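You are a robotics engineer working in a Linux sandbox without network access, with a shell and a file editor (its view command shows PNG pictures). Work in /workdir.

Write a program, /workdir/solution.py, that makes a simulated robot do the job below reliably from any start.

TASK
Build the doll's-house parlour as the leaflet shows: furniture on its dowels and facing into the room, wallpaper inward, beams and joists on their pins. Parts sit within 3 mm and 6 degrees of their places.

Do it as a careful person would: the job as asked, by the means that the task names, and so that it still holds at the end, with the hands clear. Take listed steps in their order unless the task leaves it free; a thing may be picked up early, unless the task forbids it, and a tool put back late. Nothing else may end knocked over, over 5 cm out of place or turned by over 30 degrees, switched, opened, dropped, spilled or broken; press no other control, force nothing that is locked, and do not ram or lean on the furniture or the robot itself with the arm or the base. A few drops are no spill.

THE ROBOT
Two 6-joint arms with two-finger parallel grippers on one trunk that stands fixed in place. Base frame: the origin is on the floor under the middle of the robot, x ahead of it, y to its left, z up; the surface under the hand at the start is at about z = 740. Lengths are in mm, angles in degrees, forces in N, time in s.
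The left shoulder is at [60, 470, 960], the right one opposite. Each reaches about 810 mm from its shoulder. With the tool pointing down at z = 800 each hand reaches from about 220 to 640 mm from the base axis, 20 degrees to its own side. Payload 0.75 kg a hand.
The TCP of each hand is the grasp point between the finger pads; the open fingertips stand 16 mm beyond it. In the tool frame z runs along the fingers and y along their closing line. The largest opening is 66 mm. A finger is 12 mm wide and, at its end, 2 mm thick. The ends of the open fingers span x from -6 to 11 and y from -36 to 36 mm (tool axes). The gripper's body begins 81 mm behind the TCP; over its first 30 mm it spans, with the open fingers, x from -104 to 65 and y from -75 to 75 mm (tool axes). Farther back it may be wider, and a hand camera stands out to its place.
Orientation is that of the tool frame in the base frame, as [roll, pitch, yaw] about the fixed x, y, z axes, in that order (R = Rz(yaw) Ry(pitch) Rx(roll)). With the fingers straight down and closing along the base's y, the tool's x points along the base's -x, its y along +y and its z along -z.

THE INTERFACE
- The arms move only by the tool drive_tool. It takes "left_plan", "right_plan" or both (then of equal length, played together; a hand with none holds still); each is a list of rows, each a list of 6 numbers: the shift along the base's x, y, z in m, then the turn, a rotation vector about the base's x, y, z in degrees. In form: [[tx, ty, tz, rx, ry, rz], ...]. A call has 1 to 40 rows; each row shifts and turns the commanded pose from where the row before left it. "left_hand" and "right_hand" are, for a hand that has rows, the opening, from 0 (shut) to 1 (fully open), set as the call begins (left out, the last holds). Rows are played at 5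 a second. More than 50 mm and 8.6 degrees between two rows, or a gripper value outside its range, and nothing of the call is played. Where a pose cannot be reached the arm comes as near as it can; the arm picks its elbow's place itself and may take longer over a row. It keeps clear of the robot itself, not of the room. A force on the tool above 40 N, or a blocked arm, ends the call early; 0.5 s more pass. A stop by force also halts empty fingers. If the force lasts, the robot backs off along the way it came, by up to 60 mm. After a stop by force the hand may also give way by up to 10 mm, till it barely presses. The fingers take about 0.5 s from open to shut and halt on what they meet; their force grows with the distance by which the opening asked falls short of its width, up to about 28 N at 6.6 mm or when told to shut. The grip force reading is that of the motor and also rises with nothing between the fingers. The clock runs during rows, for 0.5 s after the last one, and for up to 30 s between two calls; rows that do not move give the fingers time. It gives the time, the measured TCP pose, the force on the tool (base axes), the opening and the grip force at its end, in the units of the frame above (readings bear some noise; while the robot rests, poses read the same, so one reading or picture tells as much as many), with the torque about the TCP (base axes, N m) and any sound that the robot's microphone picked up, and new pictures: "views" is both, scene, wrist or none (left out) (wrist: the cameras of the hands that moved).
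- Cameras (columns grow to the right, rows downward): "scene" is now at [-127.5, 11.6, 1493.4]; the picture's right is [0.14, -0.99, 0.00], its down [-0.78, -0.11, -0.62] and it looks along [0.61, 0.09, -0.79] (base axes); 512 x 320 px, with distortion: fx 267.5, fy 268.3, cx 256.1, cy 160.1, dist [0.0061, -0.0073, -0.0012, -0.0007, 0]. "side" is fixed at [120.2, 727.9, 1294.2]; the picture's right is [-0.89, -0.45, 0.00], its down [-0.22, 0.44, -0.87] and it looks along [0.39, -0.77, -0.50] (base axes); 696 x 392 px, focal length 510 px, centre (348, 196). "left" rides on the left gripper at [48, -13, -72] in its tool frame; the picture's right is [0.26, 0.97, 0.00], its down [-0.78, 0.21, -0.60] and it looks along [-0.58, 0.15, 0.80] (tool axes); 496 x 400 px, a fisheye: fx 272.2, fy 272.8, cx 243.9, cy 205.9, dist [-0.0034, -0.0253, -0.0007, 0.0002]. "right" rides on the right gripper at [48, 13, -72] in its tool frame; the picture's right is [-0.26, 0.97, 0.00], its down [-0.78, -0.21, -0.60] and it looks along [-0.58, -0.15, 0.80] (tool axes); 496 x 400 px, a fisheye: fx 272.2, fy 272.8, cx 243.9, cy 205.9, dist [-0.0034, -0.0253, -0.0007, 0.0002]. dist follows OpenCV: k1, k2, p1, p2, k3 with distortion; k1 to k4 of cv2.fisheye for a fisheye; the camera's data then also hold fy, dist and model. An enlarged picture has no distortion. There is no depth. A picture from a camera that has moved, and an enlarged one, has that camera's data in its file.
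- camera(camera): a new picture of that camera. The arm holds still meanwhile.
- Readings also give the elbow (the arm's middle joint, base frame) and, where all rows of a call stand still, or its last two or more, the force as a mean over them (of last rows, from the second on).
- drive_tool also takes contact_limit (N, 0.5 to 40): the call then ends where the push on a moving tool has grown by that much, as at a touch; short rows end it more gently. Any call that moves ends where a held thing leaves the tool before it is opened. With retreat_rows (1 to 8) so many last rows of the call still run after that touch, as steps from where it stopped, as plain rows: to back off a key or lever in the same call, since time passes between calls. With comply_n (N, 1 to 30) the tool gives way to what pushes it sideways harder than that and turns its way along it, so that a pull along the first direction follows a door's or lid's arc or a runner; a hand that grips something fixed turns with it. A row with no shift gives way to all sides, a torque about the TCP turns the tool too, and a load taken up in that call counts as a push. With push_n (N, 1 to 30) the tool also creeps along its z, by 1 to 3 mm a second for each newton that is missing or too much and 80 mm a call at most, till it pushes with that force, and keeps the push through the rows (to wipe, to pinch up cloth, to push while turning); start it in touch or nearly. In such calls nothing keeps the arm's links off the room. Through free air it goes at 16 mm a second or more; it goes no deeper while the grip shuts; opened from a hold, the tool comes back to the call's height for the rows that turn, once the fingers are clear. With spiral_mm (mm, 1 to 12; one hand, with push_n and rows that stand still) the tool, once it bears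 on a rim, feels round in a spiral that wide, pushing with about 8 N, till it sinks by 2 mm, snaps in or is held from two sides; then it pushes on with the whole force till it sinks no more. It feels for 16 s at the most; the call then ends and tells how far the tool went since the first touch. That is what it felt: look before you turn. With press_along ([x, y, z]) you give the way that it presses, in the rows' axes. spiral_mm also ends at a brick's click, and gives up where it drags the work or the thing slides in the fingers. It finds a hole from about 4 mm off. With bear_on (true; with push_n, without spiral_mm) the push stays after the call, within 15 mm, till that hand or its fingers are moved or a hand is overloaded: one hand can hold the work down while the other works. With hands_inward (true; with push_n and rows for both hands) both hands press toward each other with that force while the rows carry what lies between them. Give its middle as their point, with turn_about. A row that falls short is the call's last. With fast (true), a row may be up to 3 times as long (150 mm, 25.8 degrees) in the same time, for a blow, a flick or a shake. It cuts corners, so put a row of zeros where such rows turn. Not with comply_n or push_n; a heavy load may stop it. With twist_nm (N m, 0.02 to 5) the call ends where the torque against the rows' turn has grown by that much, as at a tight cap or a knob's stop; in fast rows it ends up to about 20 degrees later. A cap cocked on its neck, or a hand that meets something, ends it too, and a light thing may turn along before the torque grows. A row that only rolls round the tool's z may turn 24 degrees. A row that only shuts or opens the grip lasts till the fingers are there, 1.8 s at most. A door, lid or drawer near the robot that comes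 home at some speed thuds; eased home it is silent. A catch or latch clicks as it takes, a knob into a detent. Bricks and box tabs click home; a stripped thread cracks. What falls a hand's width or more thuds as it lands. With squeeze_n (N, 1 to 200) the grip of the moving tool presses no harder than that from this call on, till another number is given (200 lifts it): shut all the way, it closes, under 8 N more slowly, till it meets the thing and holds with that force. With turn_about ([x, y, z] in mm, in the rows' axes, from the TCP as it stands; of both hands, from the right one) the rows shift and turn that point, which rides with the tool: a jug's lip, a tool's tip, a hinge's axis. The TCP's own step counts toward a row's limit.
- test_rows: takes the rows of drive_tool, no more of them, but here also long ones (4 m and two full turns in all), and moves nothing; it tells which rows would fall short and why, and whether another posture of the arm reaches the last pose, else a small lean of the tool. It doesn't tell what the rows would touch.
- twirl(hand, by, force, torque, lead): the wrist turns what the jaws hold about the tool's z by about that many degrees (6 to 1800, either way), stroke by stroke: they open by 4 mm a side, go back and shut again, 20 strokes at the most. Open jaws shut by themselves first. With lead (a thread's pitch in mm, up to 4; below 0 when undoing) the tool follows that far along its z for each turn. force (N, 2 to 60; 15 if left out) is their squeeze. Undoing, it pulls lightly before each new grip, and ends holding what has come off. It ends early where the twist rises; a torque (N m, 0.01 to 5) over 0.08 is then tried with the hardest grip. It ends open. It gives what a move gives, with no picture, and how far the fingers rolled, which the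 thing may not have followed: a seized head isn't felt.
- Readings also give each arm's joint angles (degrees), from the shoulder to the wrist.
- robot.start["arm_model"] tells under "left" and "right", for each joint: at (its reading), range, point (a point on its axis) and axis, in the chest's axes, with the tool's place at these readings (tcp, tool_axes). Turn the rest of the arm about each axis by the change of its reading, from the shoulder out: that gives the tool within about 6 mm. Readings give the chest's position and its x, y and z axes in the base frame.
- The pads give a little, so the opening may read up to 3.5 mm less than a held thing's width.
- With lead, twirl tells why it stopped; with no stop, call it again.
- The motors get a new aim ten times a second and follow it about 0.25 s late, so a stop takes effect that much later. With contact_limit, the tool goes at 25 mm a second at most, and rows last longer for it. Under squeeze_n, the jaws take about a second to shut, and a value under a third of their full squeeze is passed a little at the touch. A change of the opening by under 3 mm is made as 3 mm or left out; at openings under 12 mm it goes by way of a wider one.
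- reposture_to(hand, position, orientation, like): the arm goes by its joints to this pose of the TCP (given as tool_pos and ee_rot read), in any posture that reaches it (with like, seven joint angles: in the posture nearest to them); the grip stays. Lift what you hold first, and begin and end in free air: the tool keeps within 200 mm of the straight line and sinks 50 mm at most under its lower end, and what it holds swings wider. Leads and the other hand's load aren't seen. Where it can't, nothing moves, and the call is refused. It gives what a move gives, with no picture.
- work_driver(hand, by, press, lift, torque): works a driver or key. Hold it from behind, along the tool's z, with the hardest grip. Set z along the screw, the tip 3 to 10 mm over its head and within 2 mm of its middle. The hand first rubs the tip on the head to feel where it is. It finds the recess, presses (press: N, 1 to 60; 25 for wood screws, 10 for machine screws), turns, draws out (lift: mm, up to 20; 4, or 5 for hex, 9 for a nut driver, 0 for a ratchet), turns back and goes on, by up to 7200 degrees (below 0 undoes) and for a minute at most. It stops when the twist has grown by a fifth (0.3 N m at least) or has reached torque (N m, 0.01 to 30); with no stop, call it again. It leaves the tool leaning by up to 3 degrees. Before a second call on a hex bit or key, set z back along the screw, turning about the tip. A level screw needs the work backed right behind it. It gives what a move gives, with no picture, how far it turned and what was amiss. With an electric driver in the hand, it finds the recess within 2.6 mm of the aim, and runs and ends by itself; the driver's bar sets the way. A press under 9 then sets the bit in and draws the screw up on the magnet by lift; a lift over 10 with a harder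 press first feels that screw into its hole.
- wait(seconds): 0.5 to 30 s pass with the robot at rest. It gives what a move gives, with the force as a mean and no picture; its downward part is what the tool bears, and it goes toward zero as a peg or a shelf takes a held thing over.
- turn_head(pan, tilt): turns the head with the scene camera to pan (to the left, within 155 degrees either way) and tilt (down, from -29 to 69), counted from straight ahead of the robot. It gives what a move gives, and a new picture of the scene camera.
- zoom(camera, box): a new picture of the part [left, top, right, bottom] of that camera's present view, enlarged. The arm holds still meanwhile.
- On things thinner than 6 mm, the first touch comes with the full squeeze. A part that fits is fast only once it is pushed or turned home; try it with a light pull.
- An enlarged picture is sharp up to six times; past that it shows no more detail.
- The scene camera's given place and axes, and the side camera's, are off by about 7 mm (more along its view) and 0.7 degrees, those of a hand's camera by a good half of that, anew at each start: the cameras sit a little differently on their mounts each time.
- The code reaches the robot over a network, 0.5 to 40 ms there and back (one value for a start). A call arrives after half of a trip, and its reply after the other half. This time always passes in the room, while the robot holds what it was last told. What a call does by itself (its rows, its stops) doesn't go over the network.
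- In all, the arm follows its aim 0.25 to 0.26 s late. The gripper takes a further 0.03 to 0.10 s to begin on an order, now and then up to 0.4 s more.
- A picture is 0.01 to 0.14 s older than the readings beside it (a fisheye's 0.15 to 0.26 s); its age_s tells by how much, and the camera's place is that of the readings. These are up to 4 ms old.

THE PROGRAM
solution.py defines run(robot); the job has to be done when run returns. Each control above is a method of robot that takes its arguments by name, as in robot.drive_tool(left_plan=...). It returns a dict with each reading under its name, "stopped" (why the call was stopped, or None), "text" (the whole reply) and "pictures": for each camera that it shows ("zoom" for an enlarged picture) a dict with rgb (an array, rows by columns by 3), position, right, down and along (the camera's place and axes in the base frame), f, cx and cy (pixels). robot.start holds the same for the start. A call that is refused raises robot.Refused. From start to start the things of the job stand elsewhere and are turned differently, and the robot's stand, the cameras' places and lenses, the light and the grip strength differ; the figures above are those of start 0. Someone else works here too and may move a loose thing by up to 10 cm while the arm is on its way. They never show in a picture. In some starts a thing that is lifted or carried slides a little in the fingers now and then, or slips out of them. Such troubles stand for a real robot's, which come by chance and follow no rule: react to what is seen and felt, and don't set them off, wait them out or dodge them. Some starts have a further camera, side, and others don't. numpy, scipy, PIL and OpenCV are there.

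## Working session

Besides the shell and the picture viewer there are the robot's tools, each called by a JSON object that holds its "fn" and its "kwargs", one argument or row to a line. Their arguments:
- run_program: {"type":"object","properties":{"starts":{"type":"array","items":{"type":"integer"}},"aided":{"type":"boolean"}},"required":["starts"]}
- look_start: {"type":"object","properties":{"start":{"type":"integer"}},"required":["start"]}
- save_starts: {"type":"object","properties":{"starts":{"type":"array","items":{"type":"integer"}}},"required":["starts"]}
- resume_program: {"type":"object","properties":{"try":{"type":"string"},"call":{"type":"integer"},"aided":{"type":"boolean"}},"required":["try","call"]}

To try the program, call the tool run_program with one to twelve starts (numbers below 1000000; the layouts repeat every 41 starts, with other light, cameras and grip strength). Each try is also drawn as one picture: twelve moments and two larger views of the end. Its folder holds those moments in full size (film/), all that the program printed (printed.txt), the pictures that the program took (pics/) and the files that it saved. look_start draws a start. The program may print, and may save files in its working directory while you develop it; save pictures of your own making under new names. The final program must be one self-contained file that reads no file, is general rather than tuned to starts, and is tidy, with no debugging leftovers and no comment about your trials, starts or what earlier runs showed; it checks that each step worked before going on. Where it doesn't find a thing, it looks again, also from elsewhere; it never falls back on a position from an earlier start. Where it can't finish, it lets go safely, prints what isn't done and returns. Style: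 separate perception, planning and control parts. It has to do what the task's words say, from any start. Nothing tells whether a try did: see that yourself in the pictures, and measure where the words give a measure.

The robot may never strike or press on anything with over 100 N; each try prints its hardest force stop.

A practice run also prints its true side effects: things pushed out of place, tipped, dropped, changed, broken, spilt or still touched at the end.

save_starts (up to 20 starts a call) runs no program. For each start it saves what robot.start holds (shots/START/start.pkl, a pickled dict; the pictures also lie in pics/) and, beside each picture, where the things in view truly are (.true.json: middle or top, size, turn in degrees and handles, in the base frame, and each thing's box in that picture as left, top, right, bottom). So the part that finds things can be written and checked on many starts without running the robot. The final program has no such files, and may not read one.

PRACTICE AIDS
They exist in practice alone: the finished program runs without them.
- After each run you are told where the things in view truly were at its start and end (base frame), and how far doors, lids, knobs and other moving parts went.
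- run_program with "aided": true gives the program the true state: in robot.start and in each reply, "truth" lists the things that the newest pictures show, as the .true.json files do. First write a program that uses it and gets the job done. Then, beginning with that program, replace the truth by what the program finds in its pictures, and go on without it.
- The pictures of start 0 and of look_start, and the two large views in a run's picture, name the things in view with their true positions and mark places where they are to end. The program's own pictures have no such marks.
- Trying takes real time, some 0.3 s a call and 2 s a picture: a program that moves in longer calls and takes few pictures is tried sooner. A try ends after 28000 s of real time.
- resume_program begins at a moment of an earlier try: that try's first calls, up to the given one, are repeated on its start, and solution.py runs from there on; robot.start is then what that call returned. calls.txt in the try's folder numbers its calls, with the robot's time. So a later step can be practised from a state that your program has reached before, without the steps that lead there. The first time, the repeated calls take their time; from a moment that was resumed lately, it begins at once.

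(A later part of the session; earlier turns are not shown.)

```bash
cd /workdir; cat src/00_head.py src/10_models.py
```

```text
"""Build the doll's-house parlour with two arms.

The file has four parts: geometry and models, perception, planning and control.
Lengths are in mm and angles in degrees; a pose is a 4 x 4 matrix.
"""
import contextlib
import copy
import itertools

import cv2
import numpy as np
from scipy.ndimage import gaussian_filter1d, maximum_filter1d
from scipy.spatial import ConvexHull
from scipy.spatial.transform import Rotation

# ======================================================================================
# Geometry
# ======================================================================================

X, Y, Z = np.eye(3)


def unit(v):
    v = np.asarray(v, float)
    return v / np.maximum(np.linalg.norm(v, axis=-1, keepdims=True), 1e-12)


def turn(vector):
    """Rotation matrix of a rotation vector in degrees."""
    return cv2.Rodrigues(np.radians(np.asarray(vector, float)))[0]


def turn_vector(matrix):
    return Rotation.from_matrix(matrix[:3, :3]).as_rotvec(degrees=True)


def pose(position=(0, 0, 0), rotation=None):
    T = np.eye(4)
    T[:3, 3] = position
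    if rotation is not None:
        T[:3, :3] = rotation
    return T


def upright(x, y, z, yaw):
    return pose((x, y, z), turn(yaw * Z))


def inverse(T):
    return pose(-T[:3, :3].T @ T[:3, 3], T[:3, :3].T)


def apply(T, points):
    return np.asarray(points, float) @ T[:3, :3].T + T[:3, 3]


def shifted(T, by):
    return pose(T[:3, 3] + by, T[:3, :3])


def motion(twist, pivot):
    """The rigid motion that turns by twist[3:] about pivot and shifts by twist[:3]."""
    R = turn(twist[3:])
    return pose(pivot + twist[:3] - R @ pivot, R)


def twist_of(M, pivot):
    return np.r_[apply(M, pivot) - pivot, turn_vector(M)]


def gap(A, B):
    """Shift and turn, in the outer frame, that lead from pose A to pose B."""
    return np.r_[B[:3, 3] - A[:3, 3], turn_vector(B[:3, :3] @ A[:3, :3].T)]


def blend(A, B, share):
    step = gap(A, B) * share
    return pose(A[:3, 3] + step[:3], turn(step[3:]) @ A[:3, :3])


def yaw_of(T):
    return np.degrees(np.arctan2(T[1, 0], T[0, 0]))


def lean_of(T):
    return np.degrees(np.arccos(np.clip(T[2, 2], -1, 1)))


def wrap(angle):
    return (angle + 180) % 360 - 180


def slab(z, xs, ys):
    return [(x, y, z) for x in xs for y in ys]


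def brick(xs, ys, zs):
    return slab(zs[0], xs, ys) + slab(zs[1], xs, ys)


class Solid:
    """A convex piece of one colour. Trust says how well its edges match the real thing."""

    def __init__(self, points, colour, trust=1.0):
        self.points, self.colour, self.trust = np.asarray(points, float), colour, trust


def box(xs, ys, zs, colour, trust=1.0):
    return Solid(list(itertools.product(xs, ys, zs)), colour, trust)


def lathe(x, y, profile, colour, trust=1.0, sides=12):
    """A round piece about an upright axis; profile lists (radius, height)."""
    a = np.arange(sides) * 2 * np.pi / sides
    grow = 2 / (1 + np.cos(np.pi / sides))
    return Solid([(x + grow * r * np.cos(t), y + grow * r * np.sin(t), z)
                  for r, z in profile for t in a], colour, trust)


def moved(solid, T):
    return Solid(apply(T, solid.points), solid.colour, solid.trust)


class Shape:
    """Convex solids and printed lines, laid out for ray casting, edge sampling and clearance tests."""

    def __init__(self, solids, lines=()):
        self.solids, self.lines = solids, np.array(lines, float).reshape(-1, 2, 3)
        self.points = np.vstack([s.points for s in solids])
        planes, owner, edges, volumes, first = [], [], [], [], 0
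        for index, solid in enumerate(solids):
            hull = ConvexHull(solid.points)
            alike = np.abs(hull.equations[:, None] - hull.equations).max(-1) < 1e-5
            kept, face = np.unique(alike.argmax(1), return_inverse=True)
            for a, neighbours in enumerate(hull.neighbors):
                for k, b in enumerate(neighbours):
                    if face[a] < face[b]:
                        ends = np.delete(hull.simplices[a], k) + first
                        edges.append((*ends, face[a] + len(owner), face[b] + len(owner)))
            planes.append(hull.equations[kept])
            volumes.append(hull.volume)
            owner += [index] * len(kept)
            first += len(solid.points)
        self.planes, self.owner, self.edges = np.vstack(planes), np.array(owner), np.array(edges)
        normals = self.planes[:, :3]
        self.creased = (normals[self.edges[:, 2]] * normals[self.edges[:, 3]]).sum(1) < 0.6
        self.colours = np.array([solids[i].colour for i in owner], float)
        self.trust = np.array([solids[i].trust for i in owner])
        self.low, self.high = self.points.min(0), self.points.max(0)
        self.middle = (self.low + self.high) / 2
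        self.centre = np.average([s.points.mean(0) for s in solids], axis=0, weights=volumes)
        self.radius = np.linalg.norm(self.points - self.middle, axis=1).max()
        spans = [np.c_[s.points.min(0), s.points.max(0)] for s in solids]
        self.blocks = np.array([brick(*span) for span in spans if np.ptp(span, axis=1).min() > 0.6], float)

    def cast(self, origin, rays):
        """For rays from one origin: one over the distance to the first hit (0: none), and its face."""
        height = self.planes[:, :3] @ origin + self.planes[:, 3]
        height[np.abs(height) < 1e-6] = 1e-6
        outside = np.bincount(self.owner, height > 0) > 0
        front = np.flatnonzero(height > 0)
        back = np.flatnonzero((height < 0) & outside[self.owner])
        if not len(front):
            return np.zeros(len(rays)), np.zeros(len(rays), int)
        slopes = (-self.planes[:, :3] / height[:, None]).astype(np.float32)
        rays = rays.T.astype(np.float32)
        entries = slopes[front] @ rays
        starts = np.flatnonzero(np.diff(self.owner[front], prepend=-1))
        enter = np.minimum.reduceat(entries, starts)
        leave = np.maximum.reduceat(slopes[back] @ rays,
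                                    np.flatnonzero(np.diff(self.owner[back], prepend=-1)))
        enter[(enter <= leave) | (enter < 0)] = 0
        solid = np.flatnonzero(outside)[enter.argmax(0)]
        entries[self.owner[front][:, None] != solid] = np.inf
        return enter.max(0), front[entries.argmin(0)]


class Body:
    """A shape at a pose."""

    def __init__(self, name, shape, at=None):
        self.name, self.shape, self.pose = name, shape, np.eye(4) if at is None else at

    @property
    def middle(self):
        return apply(self.pose, self.shape.middle)


# ======================================================================================
# Models. The kit frame has its origin under the middle of the parlour floor, on the mat,
# with x to the back of the room and y to its left. A part's own frame has x along its
# long side and its front towards -y, with the origin in the middle of its foot.
# ======================================================================================

GREEN, BENCH, PINE, OAK, DARK = (98, 128, 108), (180, 160, 106), (164, 138, 88), (202, 165, 90), (78, 70, 58)
RUG, CREAM, BLACK, DOWEL, WALNUT = (164, 71, 63), (215, 208, 148), (18, 17, 14), (205, 188, 130), (98, 71, 46)
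PALE, WHITE, BLUE, RUBBER = (210, 196, 135), (220, 232, 208), (58, 77, 108), (30, 29, 26)

FLOOR_TOP, BENCH_TOP = 18.0, -10.0
MAT_X, MAT_Y = (-190.0, 130.0), (-400.0, 400.0)
BENCH_X, BENCH_Y = (-240.0, 560.0), 645.0
SOCKETS = [(x, y) for x in (65, -65) for y in (100, -100)]
POST_HEIGHT, WALL_HEIGHT, BEAM_HEIGHT = 110.0, 108.0, 9.5


def both(size):
    return np.array([-size, size], float)


def peg(x, y, z, radius, height, trust):
    return lathe(x, y, [(radius, z), (radius, z + height - 1.3), (radius - 0.9, z + height)], DOWEL, trust)


def patch(x, y, z, radius, colour):
    return lathe(x, y, [(radius, z), (radius, z + 0.05)], colour, 0.4)


def dial(x, y, z, radius, colour):
    return moved(patch(0, 0, 0, radius, colour), pose((x, y, z), turn(90 * X)))


def cushion(xs, ys, zs, bevel=1.5):
    spans = [(min(s), max(s)) for s in (xs, ys, zs)]
    points = [p for k in range(3) for p in itertools.product(
        *[(low, high) if j == k else (low + bevel, high - bevel) for j, (low, high) in enumerate(spans)])]
    return Solid(points, BLUE, 0.6)


def mat_shape():
    lines = [[(x, MAT_Y[0], 0), (x, MAT_Y[1], 0)] for x in 50 * np.arange(-3, 4) - 30.55]
    lines += [[(MAT_X[0], y, 0), (MAT_X[1], y, 0)] for y in 50 * np.arange(-7, 8) - 0.42]
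    return Shape([box((-190, 129.2), both(399.85), (-0.05, 0), GREEN),
                  box((-189.99, 129.19), both(399.84), (BENCH_TOP, -0.02), (150, 110, 60)),
                  box(BENCH_X, both(BENCH_Y), (-40, BENCH_TOP), BENCH, 1e-9)], lines)


DOWELS = [(52, 74), (52, 48), (52, 18), (52, -18), (53, -63), (-18, 32), (-8.84, -34.63), (-19.16, -49.37)]


def floor_shape():
    top = FLOOR_TOP - 0.15
    solids = [box(both(83.1), both(118), (0, top), DARK), box(both(83.11), both(94.75), (top - 0.01, top + 0.02), OAK),
              box((-59.9, 19.8), (-76, 68.5), (top, top + 0.04), CREAM, 0.3),
              box((-58, 17.9), (-74.1, 66.6), (top, top + 0.06), RUG)]
    solids += [box(x + both(5.2), y + both(5.2), (top, top + 0.03), BLACK, 0.5) for x, y in SOCKETS]
    solids += [peg(x, y, top, 2.45, 6.6, 0.5) for x, y in DOWELS]
    for side in (-1, 1):
        solids += [box(side * np.array([84.1, 92]), both(60), (0, 7.5), PINE),
                   box(both(50), side * np.array([119, 127]), (0, 7.5), PINE)]
    border = [(x, y, top + 0.06) for x, y in ((-49.6, -65.7), (9.5, -65.7), (9.5, 58.2), (-49.6, 58.2))]
    return Shape(solids, [(border[k], border[k - 1]) for k in range(4)])


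def wall_rack_shape():
    solids = []
    for x, side in itertools.product((-45.1, 24.8, 94.8), (-1, 1)):
        xs = x + side * np.array([3, 9.9])
        solids.append(box(xs, 272 + both(55.8), (0, 5.3), PINE))
        solids += [box(xs, 272 + end + both(3.8), (5.3, 17.3), PINE) for end in (-50, 50)]
    return Shape(solids)


FIXTURES = [Body("mat", mat_shape()), Body("floor", floor_shape()), Body("wall rack", wall_rack_shape()),
            Body("post rack", Shape([box(-145 + both(16), 272 + both(96), (0, 14), PINE)])),
            Body("rails", Shape([box((-45, 113.9), y + both(3.9), (0, 7.8), PINE) for y in (-330, -220.3)]))]


def fireplace_shape():
    return Shape([box(both(28), both(8.95), (0, 8.2), WHITE), box(both(28), both(8.95), (48.2, 51.8), WHITE),
                  box(both(26), (-4.9, 8.94), (38.2, 48.2), WHITE), box(both(16), (6.4, 8.93), (8.2, 38.2), (36, 36, 32))]
                 + [box((16 * s, 26 * s), (-4.9, 8.94), (8.2, 38.2), WHITE) for s in (-1, 1)])


def dresser_shape():
    return Shape([box(both(23), both(8.9), (0, 36.1), PALE), box(both(23), (-1.8, 8.9), (36.1, 76.2), PALE),
                  box(both(23), (-4.85, 8.9), (76.2, 78.9), PALE),
                  box(both(22.9), (-1.82, -1.8), (36.1, 76.2), (125, 115, 75), 0.3)]
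                 + [dial(x, -1.82, z, 5, WHITE) for x in (-14.5, 0, 14.5) for z in (47.5, 66)])


def clock_shape():
    return Shape([box(both(10.9), both(7.8), (0, 7.8), WALNUT), box(both(9.9), both(6.6), (7.8, 22), WALNUT),
                  box(both(7.4), (-5.2, 6.2), (22, 64.4), WALNUT), box(both(9.9), both(6.8), (64.4, 84.9), WALNUT),
                  dial(0, -6.8, 74.5, 7.6, WHITE)])


def armchair_shape():
    return Shape([box(both(16.85), both(15.85), (0, 9.2), WALNUT), cushion(both(11), (-15.75, 9.2), (7.7, 18.6)),
                  cushion(both(16.8), (9.2, 15.8), (7.7, 43.85))]
                 + [cushion((11 * s, 16.8 * s), (-15.75, 9.2), (7.7, 27.9)) for s in (-1, 1)])


def table_shape():
    return Shape([lathe(0, 0, [(13.65, 0), (13.65, 7.9)], WALNUT, sides=24), lathe(0, 0, [(5.6, 7.9), (5.6, 26)], WALNUT),
                  lathe(0, 0, [(20.95, 26), (20.95, 33)], (108, 80, 56), sides=24)])


def post_shape():
    corners = [box((2.8 * a, 8.75 * a), (2.8 * b, 8.75 * b), (0, POST_HEIGHT + 0.01), WALNUT) for a in (-1, 1) for b in (-1, 1)]
    return Shape(corners + [box(both(4.85), both(4.85), (0, POST_HEIGHT), (68, 48, 31), 0.3), peg(0, 0, POST_HEIGHT, 3, 11, 1),
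                            box(both(4.8), both(4.8), (-11, 0), WALNUT)])


def wall_shape(half, paper, fittings):
    """A papered panel; fittings lists (half width, heights, how far proud, colour, trust)."""
    return Shape([box(both(half), both(2), (0, 107.6), PALE),
                  box(both(half + 0.01), (-2.02, -2), (32.9, 107.61), paper),
                  box(both(half + 0.01), (-2.02, -2), (-0.01, 32.9), (205, 215, 190))]
                 + [box(both(w), (-2 - proud, -2), zs, colour, trust) for w, zs, proud, colour, trust in fittings])


def beam_shape():
    return Shape([box(both(108.8), both(9), (0, BEAM_HEIGHT), WALNUT)]
                 + [peg(x, 0, BEAM_HEIGHT, 2.35, 9.4, 0.6) for x in both(36)]
                 + [patch(x, 0, BEAM_HEIGHT, 3.6, (30, 24, 18)) for x in both(100)])


def joist_shape():
    return Shape([box(both(74), both(6.5), (0, 8.7), PALE)] + [patch(x, 0, 8.7, 2.95, (78, 66, 40)) for x in both(65)])


SHAPES = {
    "fireplace": fireplace_shape(), "dresser": dresser_shape(), "clock": clock_shape(),
    "armchair": armchair_shape(), "table": table_shape(), "post": post_shape(),
    "long wall": wall_shape(94.35, (232, 222, 128), [(17.8, (61.9, 87.6), 1.5, (200, 165, 65), 0.5),
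                                                    (15.3, (64.4, 85.1), 1.52, (135, 175, 155), 0.4)]),
    "door wall": wall_shape(59.25, (215, 166, 152), [(18.8, (0.1, 82.5), 0.5, (102, 88, 62), 1)]),
    "window wall": wall_shape(59.25, (134, 177, 135), [(21.9, (34.2, 89.8), 1.5, WHITE, 1),
                                                      (18.9, (37.7, 86.3), 1.52, (125, 170, 195), 0.4)]),
    "beam": beam_shape(), "joist": joist_shape()}

TURNS = {"table": 24, "post": 4, "beam": 2, "joist": 2}
SYMMETRIES = {kind: np.array([upright(0, 0, 0, 360 * k / TURNS.get(kind, 1)) for k in range(TURNS.get(kind, 1))])
              for kind in SHAPES}


class Book(dict):
    """A table whose entries are worked out when first asked for."""

    def __init__(self, make):
        super().__init__()
        self.make = make

    def __missing__(self, key):
        self[key] = self.make(key)
        return self[key]


def finger_shape(side, trust, grow=0.0):
    """One finger in the tool frame, with the hand shut."""
    wider = both(grow)
    tip = slab(16 + grow, wider + (-1.1, 8.9), wider + (-0.1, 1.4))
    knuckle = slab(-34, wider + (-18.7, 18.7), wider + (4.7, 23.4))
    root = (slab(-34.01, wider + (-19.7, 20.7), wider + (4.2, 25)) + slab(-46, wider + (-27, 30), wider + (4, 27))
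            + slab(-56, wider + (-27, 30), wider + (4.5, 27)) + slab(-78, (-20, 20), wider + (5, 28)))
    return Shape([Solid(np.array(tip + knuckle) * (1, side, 1), RUBBER, trust),
                  Solid(np.array(root) * (1, side, 1), RUBBER, 0)])


FINGERS = {side: finger_shape(side, 1) for side in (-1, 1)}
FINGER_MASKS = {side: finger_shape(side, 0, 1.2) for side in (-1, 1)}
FULL_OPENING = 66.0
```

```bash
cd /workdir; cat src/15_arm.py src/20_vision.py
```

```text
# The arms. Joint angles q hold six values; all of these functions take stacks of them too.

SIDES = {"left": 1, "right": -1}
SHOULDER = np.array([60.0, 470.0, 960.0])
LINKS = np.array([(0, 0, 0), (59.5, 0, 300), (0, 0, 300), (0, 0, 0), (0, 0, 0), (0, 0, 199.8)])
UPPER_ARM, ELBOW_KINK = np.hypot(59.5, 300), np.degrees(np.arctan2(59.5, 300))
JOINT_LOW, JOINT_HIGH = np.array([-90, -60, 15, -172, 11, -172]), np.array([110, 70, 174, 172, 124, 172])


def spin(axis, angle):
    """Rotation matrices about the coordinate axis of that index."""
    angle = np.radians(angle)
    R = np.zeros(np.shape(angle) + (3, 3))
    a, b = (axis + 1) % 3, (axis + 2) % 3
    R[..., axis, axis] = 1
    R[..., a, a] = R[..., b, b] = np.cos(angle)
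    R[..., b, a], R[..., a, b] = np.sin(angle), -np.sin(angle)
    return R


def link_poses(side, q):
    """Pose of each link at its far end, in the base frame; the last one is the tool's."""
    q = np.asarray(q, float)
    poses = np.tile(np.eye(4), q.shape + (1, 1))
    R, p = np.eye(3), SHOULDER * (1, side, 1)
    for j, axis in enumerate((2, 1, 1, 2, 1, 2)):
        R = R @ spin(axis, q[..., j] * (-side if axis == 2 else 1))
        p = p + R @ LINKS[j]
        poses[..., j, :3, :3], poses[..., j, :3, 3] = R, p
    return poses


def forward(side, q):
    return link_poses(side, q)[..., 5, :, :]


def joint_axes(side, links):
    return np.array([-side * T[:3, 2] if j in (0, 3, 5) else T[:3, 1] for j, T in enumerate(links)])


def joint_motions(side, q, pivot):
    """The twist about pivot that one degree of each joint makes, as columns."""
    links = link_poses(side, q)
    axes, points = joint_axes(side, links), links[[0, 0, 1, 2, 3, 4], :3, 3]
    return np.c_[np.radians(np.cross(axes, pivot - points)), axes].T


def gravity_levers(side, q):
    """For each joint, the torque of a unit weight at unit distance along upper arm, forearm and hand."""
    links = link_poses(side, q)
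    along = np.array([unit(links[1, :3, :3] @ LINKS[1]), links[2, :3, 2], links[5, :3, 2]])
    return joint_axes(side, links) @ np.cross(Z, along).T * (np.arange(6)[:, None] <= (1, 2, 4))


def backward(side, T):
    """Joint angles, with the elbow up, for tool poses; beyond reach the elbow comes out straight."""
    wrist = T[..., :3, 3] - LINKS[5, 2] * T[..., :3, 2] - SHOULDER * (1, side, 1)
    heading = np.degrees(np.arctan2(wrist[..., 1], wrist[..., 0]))
    bend = np.arccos(np.clip(((wrist ** 2).sum(-1) - UPPER_ARM ** 2 - 300 ** 2) / (600 * UPPER_ARM), -1, 1))
    shoulder = np.degrees(np.arctan2(np.hypot(wrist[..., 0], wrist[..., 1]), wrist[..., 2])
                          - np.arctan2(300 * np.sin(bend), UPPER_ARM + 300 * np.cos(bend))) - ELBOW_KINK
    elbow = np.degrees(bend) + ELBOW_KINK
    M = np.swapaxes(spin(2, heading) @ spin(1, shoulder + elbow), -1, -2) @ T[..., :3, :3]
    hand = np.degrees([np.arctan2(M[..., 1, 2], M[..., 0, 2]), np.arccos(np.clip(M[..., 2, 2], -1, 1)),
                       np.arctan2(M[..., 2, 1], -M[..., 2, 0])])
    return np.stack([-side * heading, shoulder, elbow, -side * hand[0], hand[1], -side * hand[2]], -1)


def within_limits(q, margin=0.0):
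    return ((q > JOINT_LOW + margin) & (q < JOINT_HIGH - margin)).all(-1)


def hand_pieces(side, opening):
    """Corners of the convex pieces of a hand, in the tool frame; the two finger ends come first."""
    tip = slab(16, (-1.5, 9.5), (0, 2)) + slab(-34, (-19, 19), (3, 23.5))
    root = brick((-27, 30), (4, 28), (-34, -78))
    fingers = [(np.array(piece) + (0, opening / 2, 0)) * (1, s, 1) for piece in (tip, root) for s in (-1, 1)]
    return np.array(fingers + [brick((-22, 30), both(77), (-77, -108)), brick((-120, -22), both(25), (-84, -140)),
                               brick((30, 65), both(13) - 13 * side, (-69, -105)),
                               brick((-42, 32), both(32), (-108, -225))], float)


def hand_blocks(side, opening):
    """The same hand as boxes along the tool's axes, with its tapering fingers cut in slices."""
    pieces, cuts = hand_pieces(side, opening), (0, 0.12, 0.27, 0.48, 0.72, 1)
    return np.vstack([[np.vstack([p[:4] + share * (p[4:] - p[:4]) for share in ends])
                       for p in pieces[:2] for ends in zip(cuts, cuts[1:])], pieces[2:]])


FOREARM = np.array([brick(both(28), both(32), (25, -320))], float)
UPPER_LINK = np.array([slab(20, both(30), both(35)) + slab(-300, both(30) - 59.5, both(35))], float)


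def arm_mask(pieces):
    return Shape([Solid(corners, RUBBER, 0) for corners in pieces])


PALM_MASKS = {side: arm_mask(hand_pieces(side, 0)[4:]) for side in (-1, 1)}
LINK_MASKS = {1: arm_mask(UPPER_LINK), 2: arm_mask(FOREARM)}


# ======================================================================================
# Perception: pictures, and fitting models to their edges
# ======================================================================================

class View:
    """One picture with its lens, and the camera's pose."""

    def __init__(self, picture):
        axes = np.array([picture["right"], picture["down"], picture["along"]], float).T
        u, _, v = np.linalg.svd(axes)
        self.read_pose = pose(picture["position"], u @ v)
        self.pose = self.read_pose.copy()
        self.focal = np.array([picture["f"], picture.get("fy", picture["f"])], float)
        self.centre = np.array([picture["cx"], picture["cy"]], float)
        self.lens = np.array(picture.get("dist", np.zeros(5)), float)
        self.fisheye = picture.get("model") == "fisheye"
        self.rgb = np.asarray(picture["rgb"], np.float32)
        self.size = np.array(self.rgb.shape[1::-1])
        self.doubt, self.masks, self.tint = np.zeros((6, 6)), [], np.zeros(3)

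    def slack(self, pivot):
        """Covariance, about pivot, of how far a model there may seem off in this view alone."""
        line = pivot - self.pose[:3, 3]
        slack = repivot(self.doubt, self.pose[:3, 3], pivot) + spread_of(0.08 + 0.1 * np.linalg.norm(line) / self.focal[0], 0.12)
        slack[:3, :3] += np.outer(line, line) * 0.008 ** 2
        return slack

    def _bend(self, xy):
        """Lens distortion of ideal picture coordinates."""
        k, r2 = self.lens, (xy ** 2).sum(-1, keepdims=True)
        if self.fisheye:
            return xy * (1 + r2 * (k[0] + r2 * (k[1] + r2 * (k[2] + r2 * k[3]))))
        slant = k[[3, 2]]
        return (xy * (1 + r2 * (k[0] + r2 * (k[1] + r2 * k[4])))
                + 2 * xy * (xy @ slant)[..., None] + r2 * slant)

    def project(self, points):
        """Pixels of points; those behind the camera come out far outside the picture."""
        p = (np.asarray(points, float) - self.pose[:3, 3]) @ self.pose[:3, :3]
        r = np.hypot(p[..., :1], p[..., 1:2]) + 1e-9
        angle = np.arctan2(r, p[..., 2:])
        limit = 1.3 if self.fisheye or not self.lens.any() else 0.95
        xy = p[..., :2] / r * (angle if self.fisheye else np.tan(np.minimum(angle, limit)))
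        return np.where(angle < limit, self._bend(xy) * self.focal + self.centre, -1e4)

    def rays(self, pixels):
        seen = (np.asarray(pixels, float) - self.centre) / self.focal
        xy = seen.copy()
        for _ in range(8 if self.lens.any() else 0):
            xy += seen - self._bend(xy)
        if self.fisheye:
            angle = np.linalg.norm(xy, axis=-1, keepdims=True) + 1e-9
            local = np.concatenate([xy / angle * np.sin(angle), np.cos(angle)], -1)
        else:
            local = unit(np.concatenate([xy, np.ones_like(xy[..., :1])], -1))
        return local @ self.pose[:3, :3].T

    def inside(self, pixels, margin=4):
        ok = ((pixels > margin) & (pixels < self.size - 1 - margin)).all(-1)
        if self.fisheye:
            ok &= np.linalg.norm((pixels - self.centre) / self.focal, axis=-1) < 0.98
        return ok

    def sample(self, pixels, image=None):
        pixels = pixels.astype(np.float32)
        return cv2.remap(self.rgb if image is None else image, pixels[..., 0], pixels[..., 1],
                         cv2.INTER_LINEAR, borderMode=cv2.BORDER_REPLICATE)

    def balance(self, bodies):
        """Estimate exposure and colour cast from the known bodies in view, from the mat if it shows."""
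        grid = np.stack(np.meshgrid(*[np.arange(6.0, n, 10) for n in self.size]), -1)
        hits = Hits(bodies, self.pose[:3, 3], self.rays(grid.reshape(-1, 2)))
        known = self.inside(grid).ravel() & (hits.body >= 0) & (hits.trust > 0)
        for chosen in (known, known & (hits.albedo == GREEN).all(1)):
            if chosen.sum() > 16:
                self.tint = np.median((tone(self.sample(grid)).reshape(-1, 3) - tone(hits.colour))[chosen], 0)


SHADE = np.array([0.58, 0.56, 0.5])


class Hits:
    """What rays from one point meet first among some bodies."""

    def __init__(self, bodies, origin, rays):
        count = len(rays)
        nearness, self.trust = np.zeros(count), np.ones(count)
        self.body, self.face = np.full(count, -1), np.full(count, -1)
        self.normal, self.albedo = np.zeros((count, 3)), np.full((count, 3), np.nan)
        for index, body in enumerate(bodies):
            shape, R = body.shape, body.pose[:3, :3]
            towards = body.middle - origin
            reach = towards @ towards - shape.radius ** 2
            chosen = np.flatnonzero(rays @ towards > np.sqrt(reach)) if reach > 0 else np.arange(count)
            if not len(chosen):
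                continue
            near, face = shape.cast((origin - body.pose[:3, 3]) @ R, rays[chosen] @ R)
            first = near > nearness[chosen]
            chosen, face = chosen[first], face[first]
            nearness[chosen], self.body[chosen], self.face[chosen] = near[first], index, face
            self.normal[chosen] = shape.planes[face, :3] @ R.T
            self.albedo[chosen], self.trust[chosen] = shape.colours[face], shape.trust[face]
        self.distance = 1 / np.maximum(nearness, 1e-6)
        self.colour = self.albedo * (SHADE + (1 - SHADE) * np.maximum(self.normal[:, 2:], 0))


def tone(rgb):
    """Brightness and two hue values, in which exposure, colour cast and shade are offsets."""
    mix = np.array([[0.35, 0.45, 0.2], [1, -1, 0], [0.5, 0.5, -1]], np.float32)
    return np.log(np.maximum(rgb, 0) + 12) @ mix.T


def resemblance(tones, colours):
    """From 0 to 1: how well tones match colours that may lie in bright light or in deep shade."""
    light = tone(colours)[..., :1]
    lit = np.maximum(np.exp(tones[..., :1]) - 12, 1) / (np.exp(light) - 12)
    hue = (tones - tone(colours * lit))[..., 1:]
    excess = np.maximum(np.abs(tones[..., 0] - light[..., 0] + 0.2) - 0.35, 0)
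    return np.exp(-0.5 * ((excess / 0.45) ** 2 + (hue[..., 0] / 0.085) ** 2 + ((hue[..., 1] - hue[..., 0]) / 0.11) ** 2))


class Outline:
    """Points on the visible edges of some bodies, with how each edge should look in a view.

    Sameness is how far the points of one edge err together, and so count for less.
    """

    def __init__(self, view, bodies, others=(), spacing=4.0, most=1200, sameness=0.0):
        self.view, eye = view, view.pose[:3, 3]
        found = [self._candidates(index, body, spacing) for index, body in enumerate(bodies)]
        points, tangents, owner, trust, is_line, source = (np.concatenate(c) for c in zip(*found))
        pixels = view.project(points)
        keep = np.flatnonzero(view.inside(pixels))
        keep = keep[np.unique(np.linspace(0, len(keep) - 1, min(len(keep), 3 * most)).astype(int))]
        points, tangents, pixels, is_line = points[keep], tangents[keep], pixels[keep], is_line[keep]
        along = unit(view.project(points + 0.05 * tangents) - pixels)
        across = along[:, ::-1] * (1, -1)
        offsets = np.array([-2.6, -0.5, 0.5, 2.6])
        rays = view.rays(pixels + offsets[:, None, None] * across)
        hits = Hits(list(bodies) + list(others), eye, rays.reshape(-1, 3))
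        colour, normal = hits.colour.reshape(4, -1, 3), hits.normal.reshape(4, -1, 3)
        distance = np.linalg.norm(points - eye, axis=1)
        nearest = hits.distance.reshape(4, -1)
        slack = 1 + 4 * distance / view.focal[0]
        own = hits.body.reshape(4, -1) == owner[keep]
        visible = (own & (np.abs(nearest - distance) < 3 * slack))[1:3].any(0) & (nearest[1:3].min(0) > distance - 3 * slack)
        visible &= own.all(0) | ~own[1:3].all(0)
        blocked = (hits.trust.reshape(4, -1) == 0).any(0)
        tones = tone(colour)
        step = tones[2] - tones[1]
        unknown = np.isnan(step).any(1)
        differs = (unknown | (np.abs(step).max(1) > 0.06) | ((normal[1] * normal[2]).sum(1) < 0.6)
                   | (np.abs(nearest[1] - nearest[2]) > 6 * slack))
        change = np.nan_to_num(np.abs(tones[[0, 3]] - tones[[1, 2]])).max((0, 2))
        crowded = change > 0.08 + 0.25 * np.nan_to_num(np.abs(step).max(1))
        good = np.flatnonzero(visible & ~blocked & np.where(is_line, ~differs & ~crowded, differs))
        good = good[np.unique(np.linspace(0, len(good) - 1, min(len(good), most)).astype(int))]
        self.points, self.pixels, self.across = points[good], pixels[good], across[good]
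        self.step, self.is_line, self.distance = step[good], is_line[good], distance[good]
        self.colours, self.own = colour[1:3, good], own[1:3, good]
        _, edge, length = np.unique(source[keep][good], return_inverse=True, return_counts=True)
        self.trust = trust[keep][good] * np.where(crowded[good], 0.35, 1) / (1 + sameness * length[edge])
        sheet = np.cross(rays[1], tangents)[good]
        self.gradient = sheet / ((sheet * (rays[2] - rays[1])[good]).sum(1) * self.distance + 1e-12)[:, None]

    def _candidates(self, index, body, spacing):
        shape, view = body.shape, self.view
        eye = apply(inverse(body.pose), view.pose[:3, 3])
        facing = shape.planes[:, :3] @ eye + shape.planes[:, 3] > 0
        a, b = facing[shape.edges[:, 2]], facing[shape.edges[:, 3]]
        trust = shape.trust[shape.edges[:, 2]]
        chosen = np.flatnonzero(((a != b) | (a & shape.creased)) & (trust > 0))
        ends = np.vstack([shape.points[shape.edges[chosen, :2]], shape.lines])
        trust = np.r_[trust[chosen], np.full(len(shape.lines), 0.6)]
        name = np.r_[chosen, -1 - np.arange(len(shape.lines))]
        run = ends[:, 1] - ends[:, 0]
        sweep = np.arccos(np.clip((unit(ends[:, 0] - eye) * unit(ends[:, 1] - eye)).sum(1), -1, 1))
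        count = np.floor(sweep * view.focal[0] / spacing + name * 0.618 % 1).astype(int)
        edge = np.repeat(np.arange(len(ends)), count)
        share = (np.arange(len(edge)) - np.repeat(np.cumsum(count) - count, count) + 0.5) / count[edge]
        return (apply(body.pose, ends[edge, 0] + share[:, None] * run[edge]),
                unit(run[edge]) @ body.pose[:3, :3].T, np.full(len(edge), index), trust[edge],
                name[edge] < 0, name[edge])

    def __len__(self):
        return len(self.points)

    def search(self, reach):
        """Find, for each point, the places across its edge where the picture may show that edge, and their odds."""
        self.offsets = np.arange(-reach - 3, reach + 3.1, 0.5)
        grid = self.pixels[:, None] + self.offsets[:, None] * self.across[:, None]
        along = self.across[:, None, ::-1] * (1, -1)
        strips = [self.view.sample(grid + k * along) for k in (-2, 0, 2)]
        rgb = sum(strips) / 3
        tones = tone(gaussian_filter1d(rgb, 1.0, axis=1)) - self.view.tint
        slope = np.linalg.norm(gaussian_filter1d(rgb, 1.3, axis=1, order=1), axis=2)
        light = rgb[self.is_line].sum(2)
        slope[self.is_line] = -gaussian_filter1d(light - light.mean(1, keepdims=True), 2.6, axis=1, order=2, truncate=6)
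        left, right = np.roll(slope, 1, 1), np.roll(slope, -1, 1)
        self.place = self.offsets + 0.25 * (left - right) / np.minimum(left + right - 2 * slope, -1e-6)
        i, j = np.nonzero((slope > left) & (slope >= right) & (np.abs(self.offsets) <= reach) & self.view.inside(grid, 1))
        askew = np.linalg.norm(gaussian_filter1d(strips[2] - strips[0], 1.3, axis=1)[i, j], axis=1) / 8
        ridge = np.maximum(tones[i, j, 0] - np.maximum(tones[i, j - 6, 0], tones[i, j + 6, 0]), 0)
        self.odds = np.zeros(slope.shape)
        self.odds[i, j] = np.where(self.is_line[i], 1.5 * (ridge ** 2 / (ridge ** 2 + 0.0015)) ** 2,
                                   self._odds(i, tones[i, [j - 4, j + 4]], askew / (np.abs(slope[i, j]) + 1e-6)))
        return self

    def _odds(self, points, sides, slant):
        """The odds that steps in the picture are the edges of some points, given the tones on their two sides."""
        jump, expected, colours, own = sides[1] - sides[0], self.step[points], self.colours[:, points], self.own[:, points]
        power = ((jump * (1, 1.5, 1)) ** 2).sum(1)
        spread = (0.8, 0.1, 0.14) + 0.35 * np.abs(expected) + 0.06 * np.abs(expected[:, :1])
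        misfit = np.nan_to_num((((jump - 0.85 * expected) / spread) ** 2).sum(1), nan=1.5)
        agreement = np.tanh(jump[:, 0] / 0.15) * np.tanh(expected[:, 0] / 0.4) + np.tanh((jump * expected)[:, 1:].sum(1) / 0.02)
        alike = np.nan_to_num(resemblance(sides, colours), nan=0.4)
        spilt = np.nan_to_num(resemblance(sides, colours[::-1])) * ~(np.abs(expected).max(1) < 0.01)
        return np.exp(3.3 * power / (power + 0.012) + 1.2 * power / (power + 0.15) + 1.6 / (1 + slant ** 2)
                      + 1.7 * np.exp(-0.35 * misfit) + 0.55 * np.nan_to_num(agreement)
                      + 1.8 * np.where(own, alike, 1).min(0) + (~own * (1.25 * alike - 2.2 * spilt)).sum(0) - 8.1)

    def jacobian(self, pivot):
        """Pixels that each point moves across its edge per mm and per degree about pivot."""
        return np.c_[self.gradient, np.radians(np.cross(self.points - pivot, self.gradient))]

    def match(self, predicted, width):
        """For each point: where its edge lies, near the predicted offset, and the odds that it shows there."""
        weight = self.odds * np.exp(-((self.place - predicted[:, None]) / width) ** 2)
        odds = weight.sum(1)
        return (weight * self.place).sum(1) / (odds + 1e-12), odds

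    def support(self, predicted, width):
        """How well the picture backs each row of predicted offsets."""
        blurred = maximum_filter1d(np.log(1 + self.odds / 0.05) / 3, 2 * int(width) + 1, axis=1)
        blurred = gaussian_filter1d(blurred, max(width, 0.8), axis=1)
        blurred[:, [0, -1]] = 0
        index = np.clip(np.rint((predicted - self.offsets[0]) * 2), 0, len(self.offsets) - 1).astype(int)
        return blurred[np.arange(len(self)), index] @ self.trust


class Fit:
    """A rigid motion about a pivot that brings model edges onto picture edges.

    Slacks hold, for each outline, the covariance of what its view alone may be off by. Backing is
    above 0 as far as the pictures show the edges there, and below 0 as far as they don't.
    """

    def __init__(self, outlines, slacks, pivot, prior, offset, widths, start):
        self.twist, self.own = start, np.zeros((len(outlines), 6))
        jacobians = [o.jacobian(pivot) for o in outlines]
        for width in widths:
            grams, pulls, self.counts, backing = [], [], [], 0.0
            for outline, J, slack, own in zip(outlines, jacobians, slacks, self.own):
                place, odds = outline.match(J @ (self.twist + own), width)
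                sure = odds / (odds + 0.08)
                backing += np.log((odds + 0.04) / 0.15) @ outline.trust
                weighted = J.T * sure * outline.trust / (1.5 * width ** 2)
                damping = np.linalg.inv(np.eye(6) + weighted @ J @ slack)
                grams.append(damping @ weighted @ J)
                pulls.append(damping @ weighted @ place)
                self.counts.append(float(sure @ outline.trust))
            self.information = sum(grams)
            self.twist = np.linalg.solve(self.information + prior, sum(pulls) - prior @ offset)
            self.own = [slack @ (pull - gram @ self.twist) for slack, pull, gram in zip(slacks, pulls, grams)]
        self.covariance = np.linalg.inv(self.information + prior)
        self.count = sum(self.counts)
        self.backing = backing
        self.worth = 0.6 * backing - 0.5 * (offset + self.twist) @ prior @ (offset + self.twist)
        self.share = self.count / max(sum(o.trust.sum() for o in outlines), 1e-6)
        self.motion = motion(self.twist, pivot)


def align(outline_of, move, pivot, covariance, rounds=4, slack_of=lambda view: np.zeros((6, 6))):
    """Fit edges, given the covariance of the motion about pivot that may be needed.

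    outline_of() gives the present outlines and move(M) shifts the model by M.
    Returns the last Fit, or None where too little of the model is in view.
    """
    prior, total, fit = np.linalg.inv(covariance), np.eye(4), None
    doubt, random = covariance, np.random.default_rng(0)
    for _ in range(rounds):
        outlines = [o for o in outline_of() if len(o) >= 8]
        if not outlines:
            return None
        jacobians, slacks = [o.jacobian(pivot) for o in outlines], [slack_of(o.view) for o in outlines]
        J = np.vstack(jacobians)
        spread = np.percentile(np.sqrt(((J @ doubt) * J).sum(1)), 80)
        loose = max(np.median(np.sqrt(((j @ slack) * j).sum(1))) for j, slack in zip(jacobians, slacks))
        for o in outlines:
            o.search(int(np.clip(2.6 * np.hypot(spread, loose) + 2, 4, 48)))
        offset = twist_of(total, pivot)
        starts, width = [np.zeros(6)], max(spread, 1.0)
        if spread > 1.5:
            starts, width = _likely_twists(outlines, jacobians, doubt, spread, random), 1.5 + spread / 12
        widths = np.geomspace(1.3 * np.hypot(width, min(loose, 2)), 0.7, 6)
        fits = [Fit(outlines, slacks, pivot, prior, offset, widths, start) for start in starts]
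        fit = max(fits, key=lambda f: f.worth)
        move(fit.motion)
        total = fit.motion @ total
        travel = np.percentile(np.abs(J @ fit.twist), 90)
        if travel < 0.7 and spread < 3:
            break
        doubt = doubt * min(1.0, (0.5 + 0.2 * travel) / max(spread, 1e-6)) ** 2
    return fit


def _likely_twists(outlines, jacobians, covariance, spread, random):
    """Search the motions that the covariance allows; returns the few best that differ."""
    root, J = np.linalg.cholesky(covariance), np.vstack(jacobians)
    units = random.normal(size=(int(np.clip(250 * spread, 500, 4000)), 6)) * 1.15
    units[0] = 0
    best = units[:1]
    for share, width in ((0.3, 0.3), (0.12, 0.18), (0.05, 0.08), (0, 0.05)):
        twists = units @ root.T
        value = sum(o.support((twists @ j.T).astype(np.float32), max(1.0, width * spread * 2))
                    for o, j in zip(outlines, jacobians)) - (units ** 2).sum(1)
        best = units[np.argsort(-value)[:40]]
        units = np.vstack([best, np.repeat(best, 15, 0) + share * random.normal(size=(600, 6))])
    kept = []
    for twist in best @ root.T:
        if all(np.std(J @ (twist - other)) > 1.5 for other in kept):
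            kept.append(twist)
    return kept[:4]


def spread_of(shift, angle):
    """Covariance of a motion from the deviations of its shifts and turns."""
    return np.diag(np.r_[np.broadcast_to(shift, 3), np.broadcast_to(angle, 3)].astype(float) ** 2)


def locate_camera(view, landmarks, others, covariance, carried=()):
    """Correct view.pose, and the bodies carried with the camera, by bodies whose poses are known."""
    def move(M):
        for thing in (view, *carried):
            thing.pose = inverse(M) @ thing.pose

    return align(lambda: [Outline(view, landmarks, [*others, *carried])], move, view.pose[:3, 3].copy(), covariance)


def repivot(covariance, old, new):
    """The covariance of a motion about one pivot, as that about another."""
    A = np.eye(6)
    A[:3, 3:] = np.radians(np.cross(np.eye(3), new - old)).T
    return A @ covariance @ A.T
```

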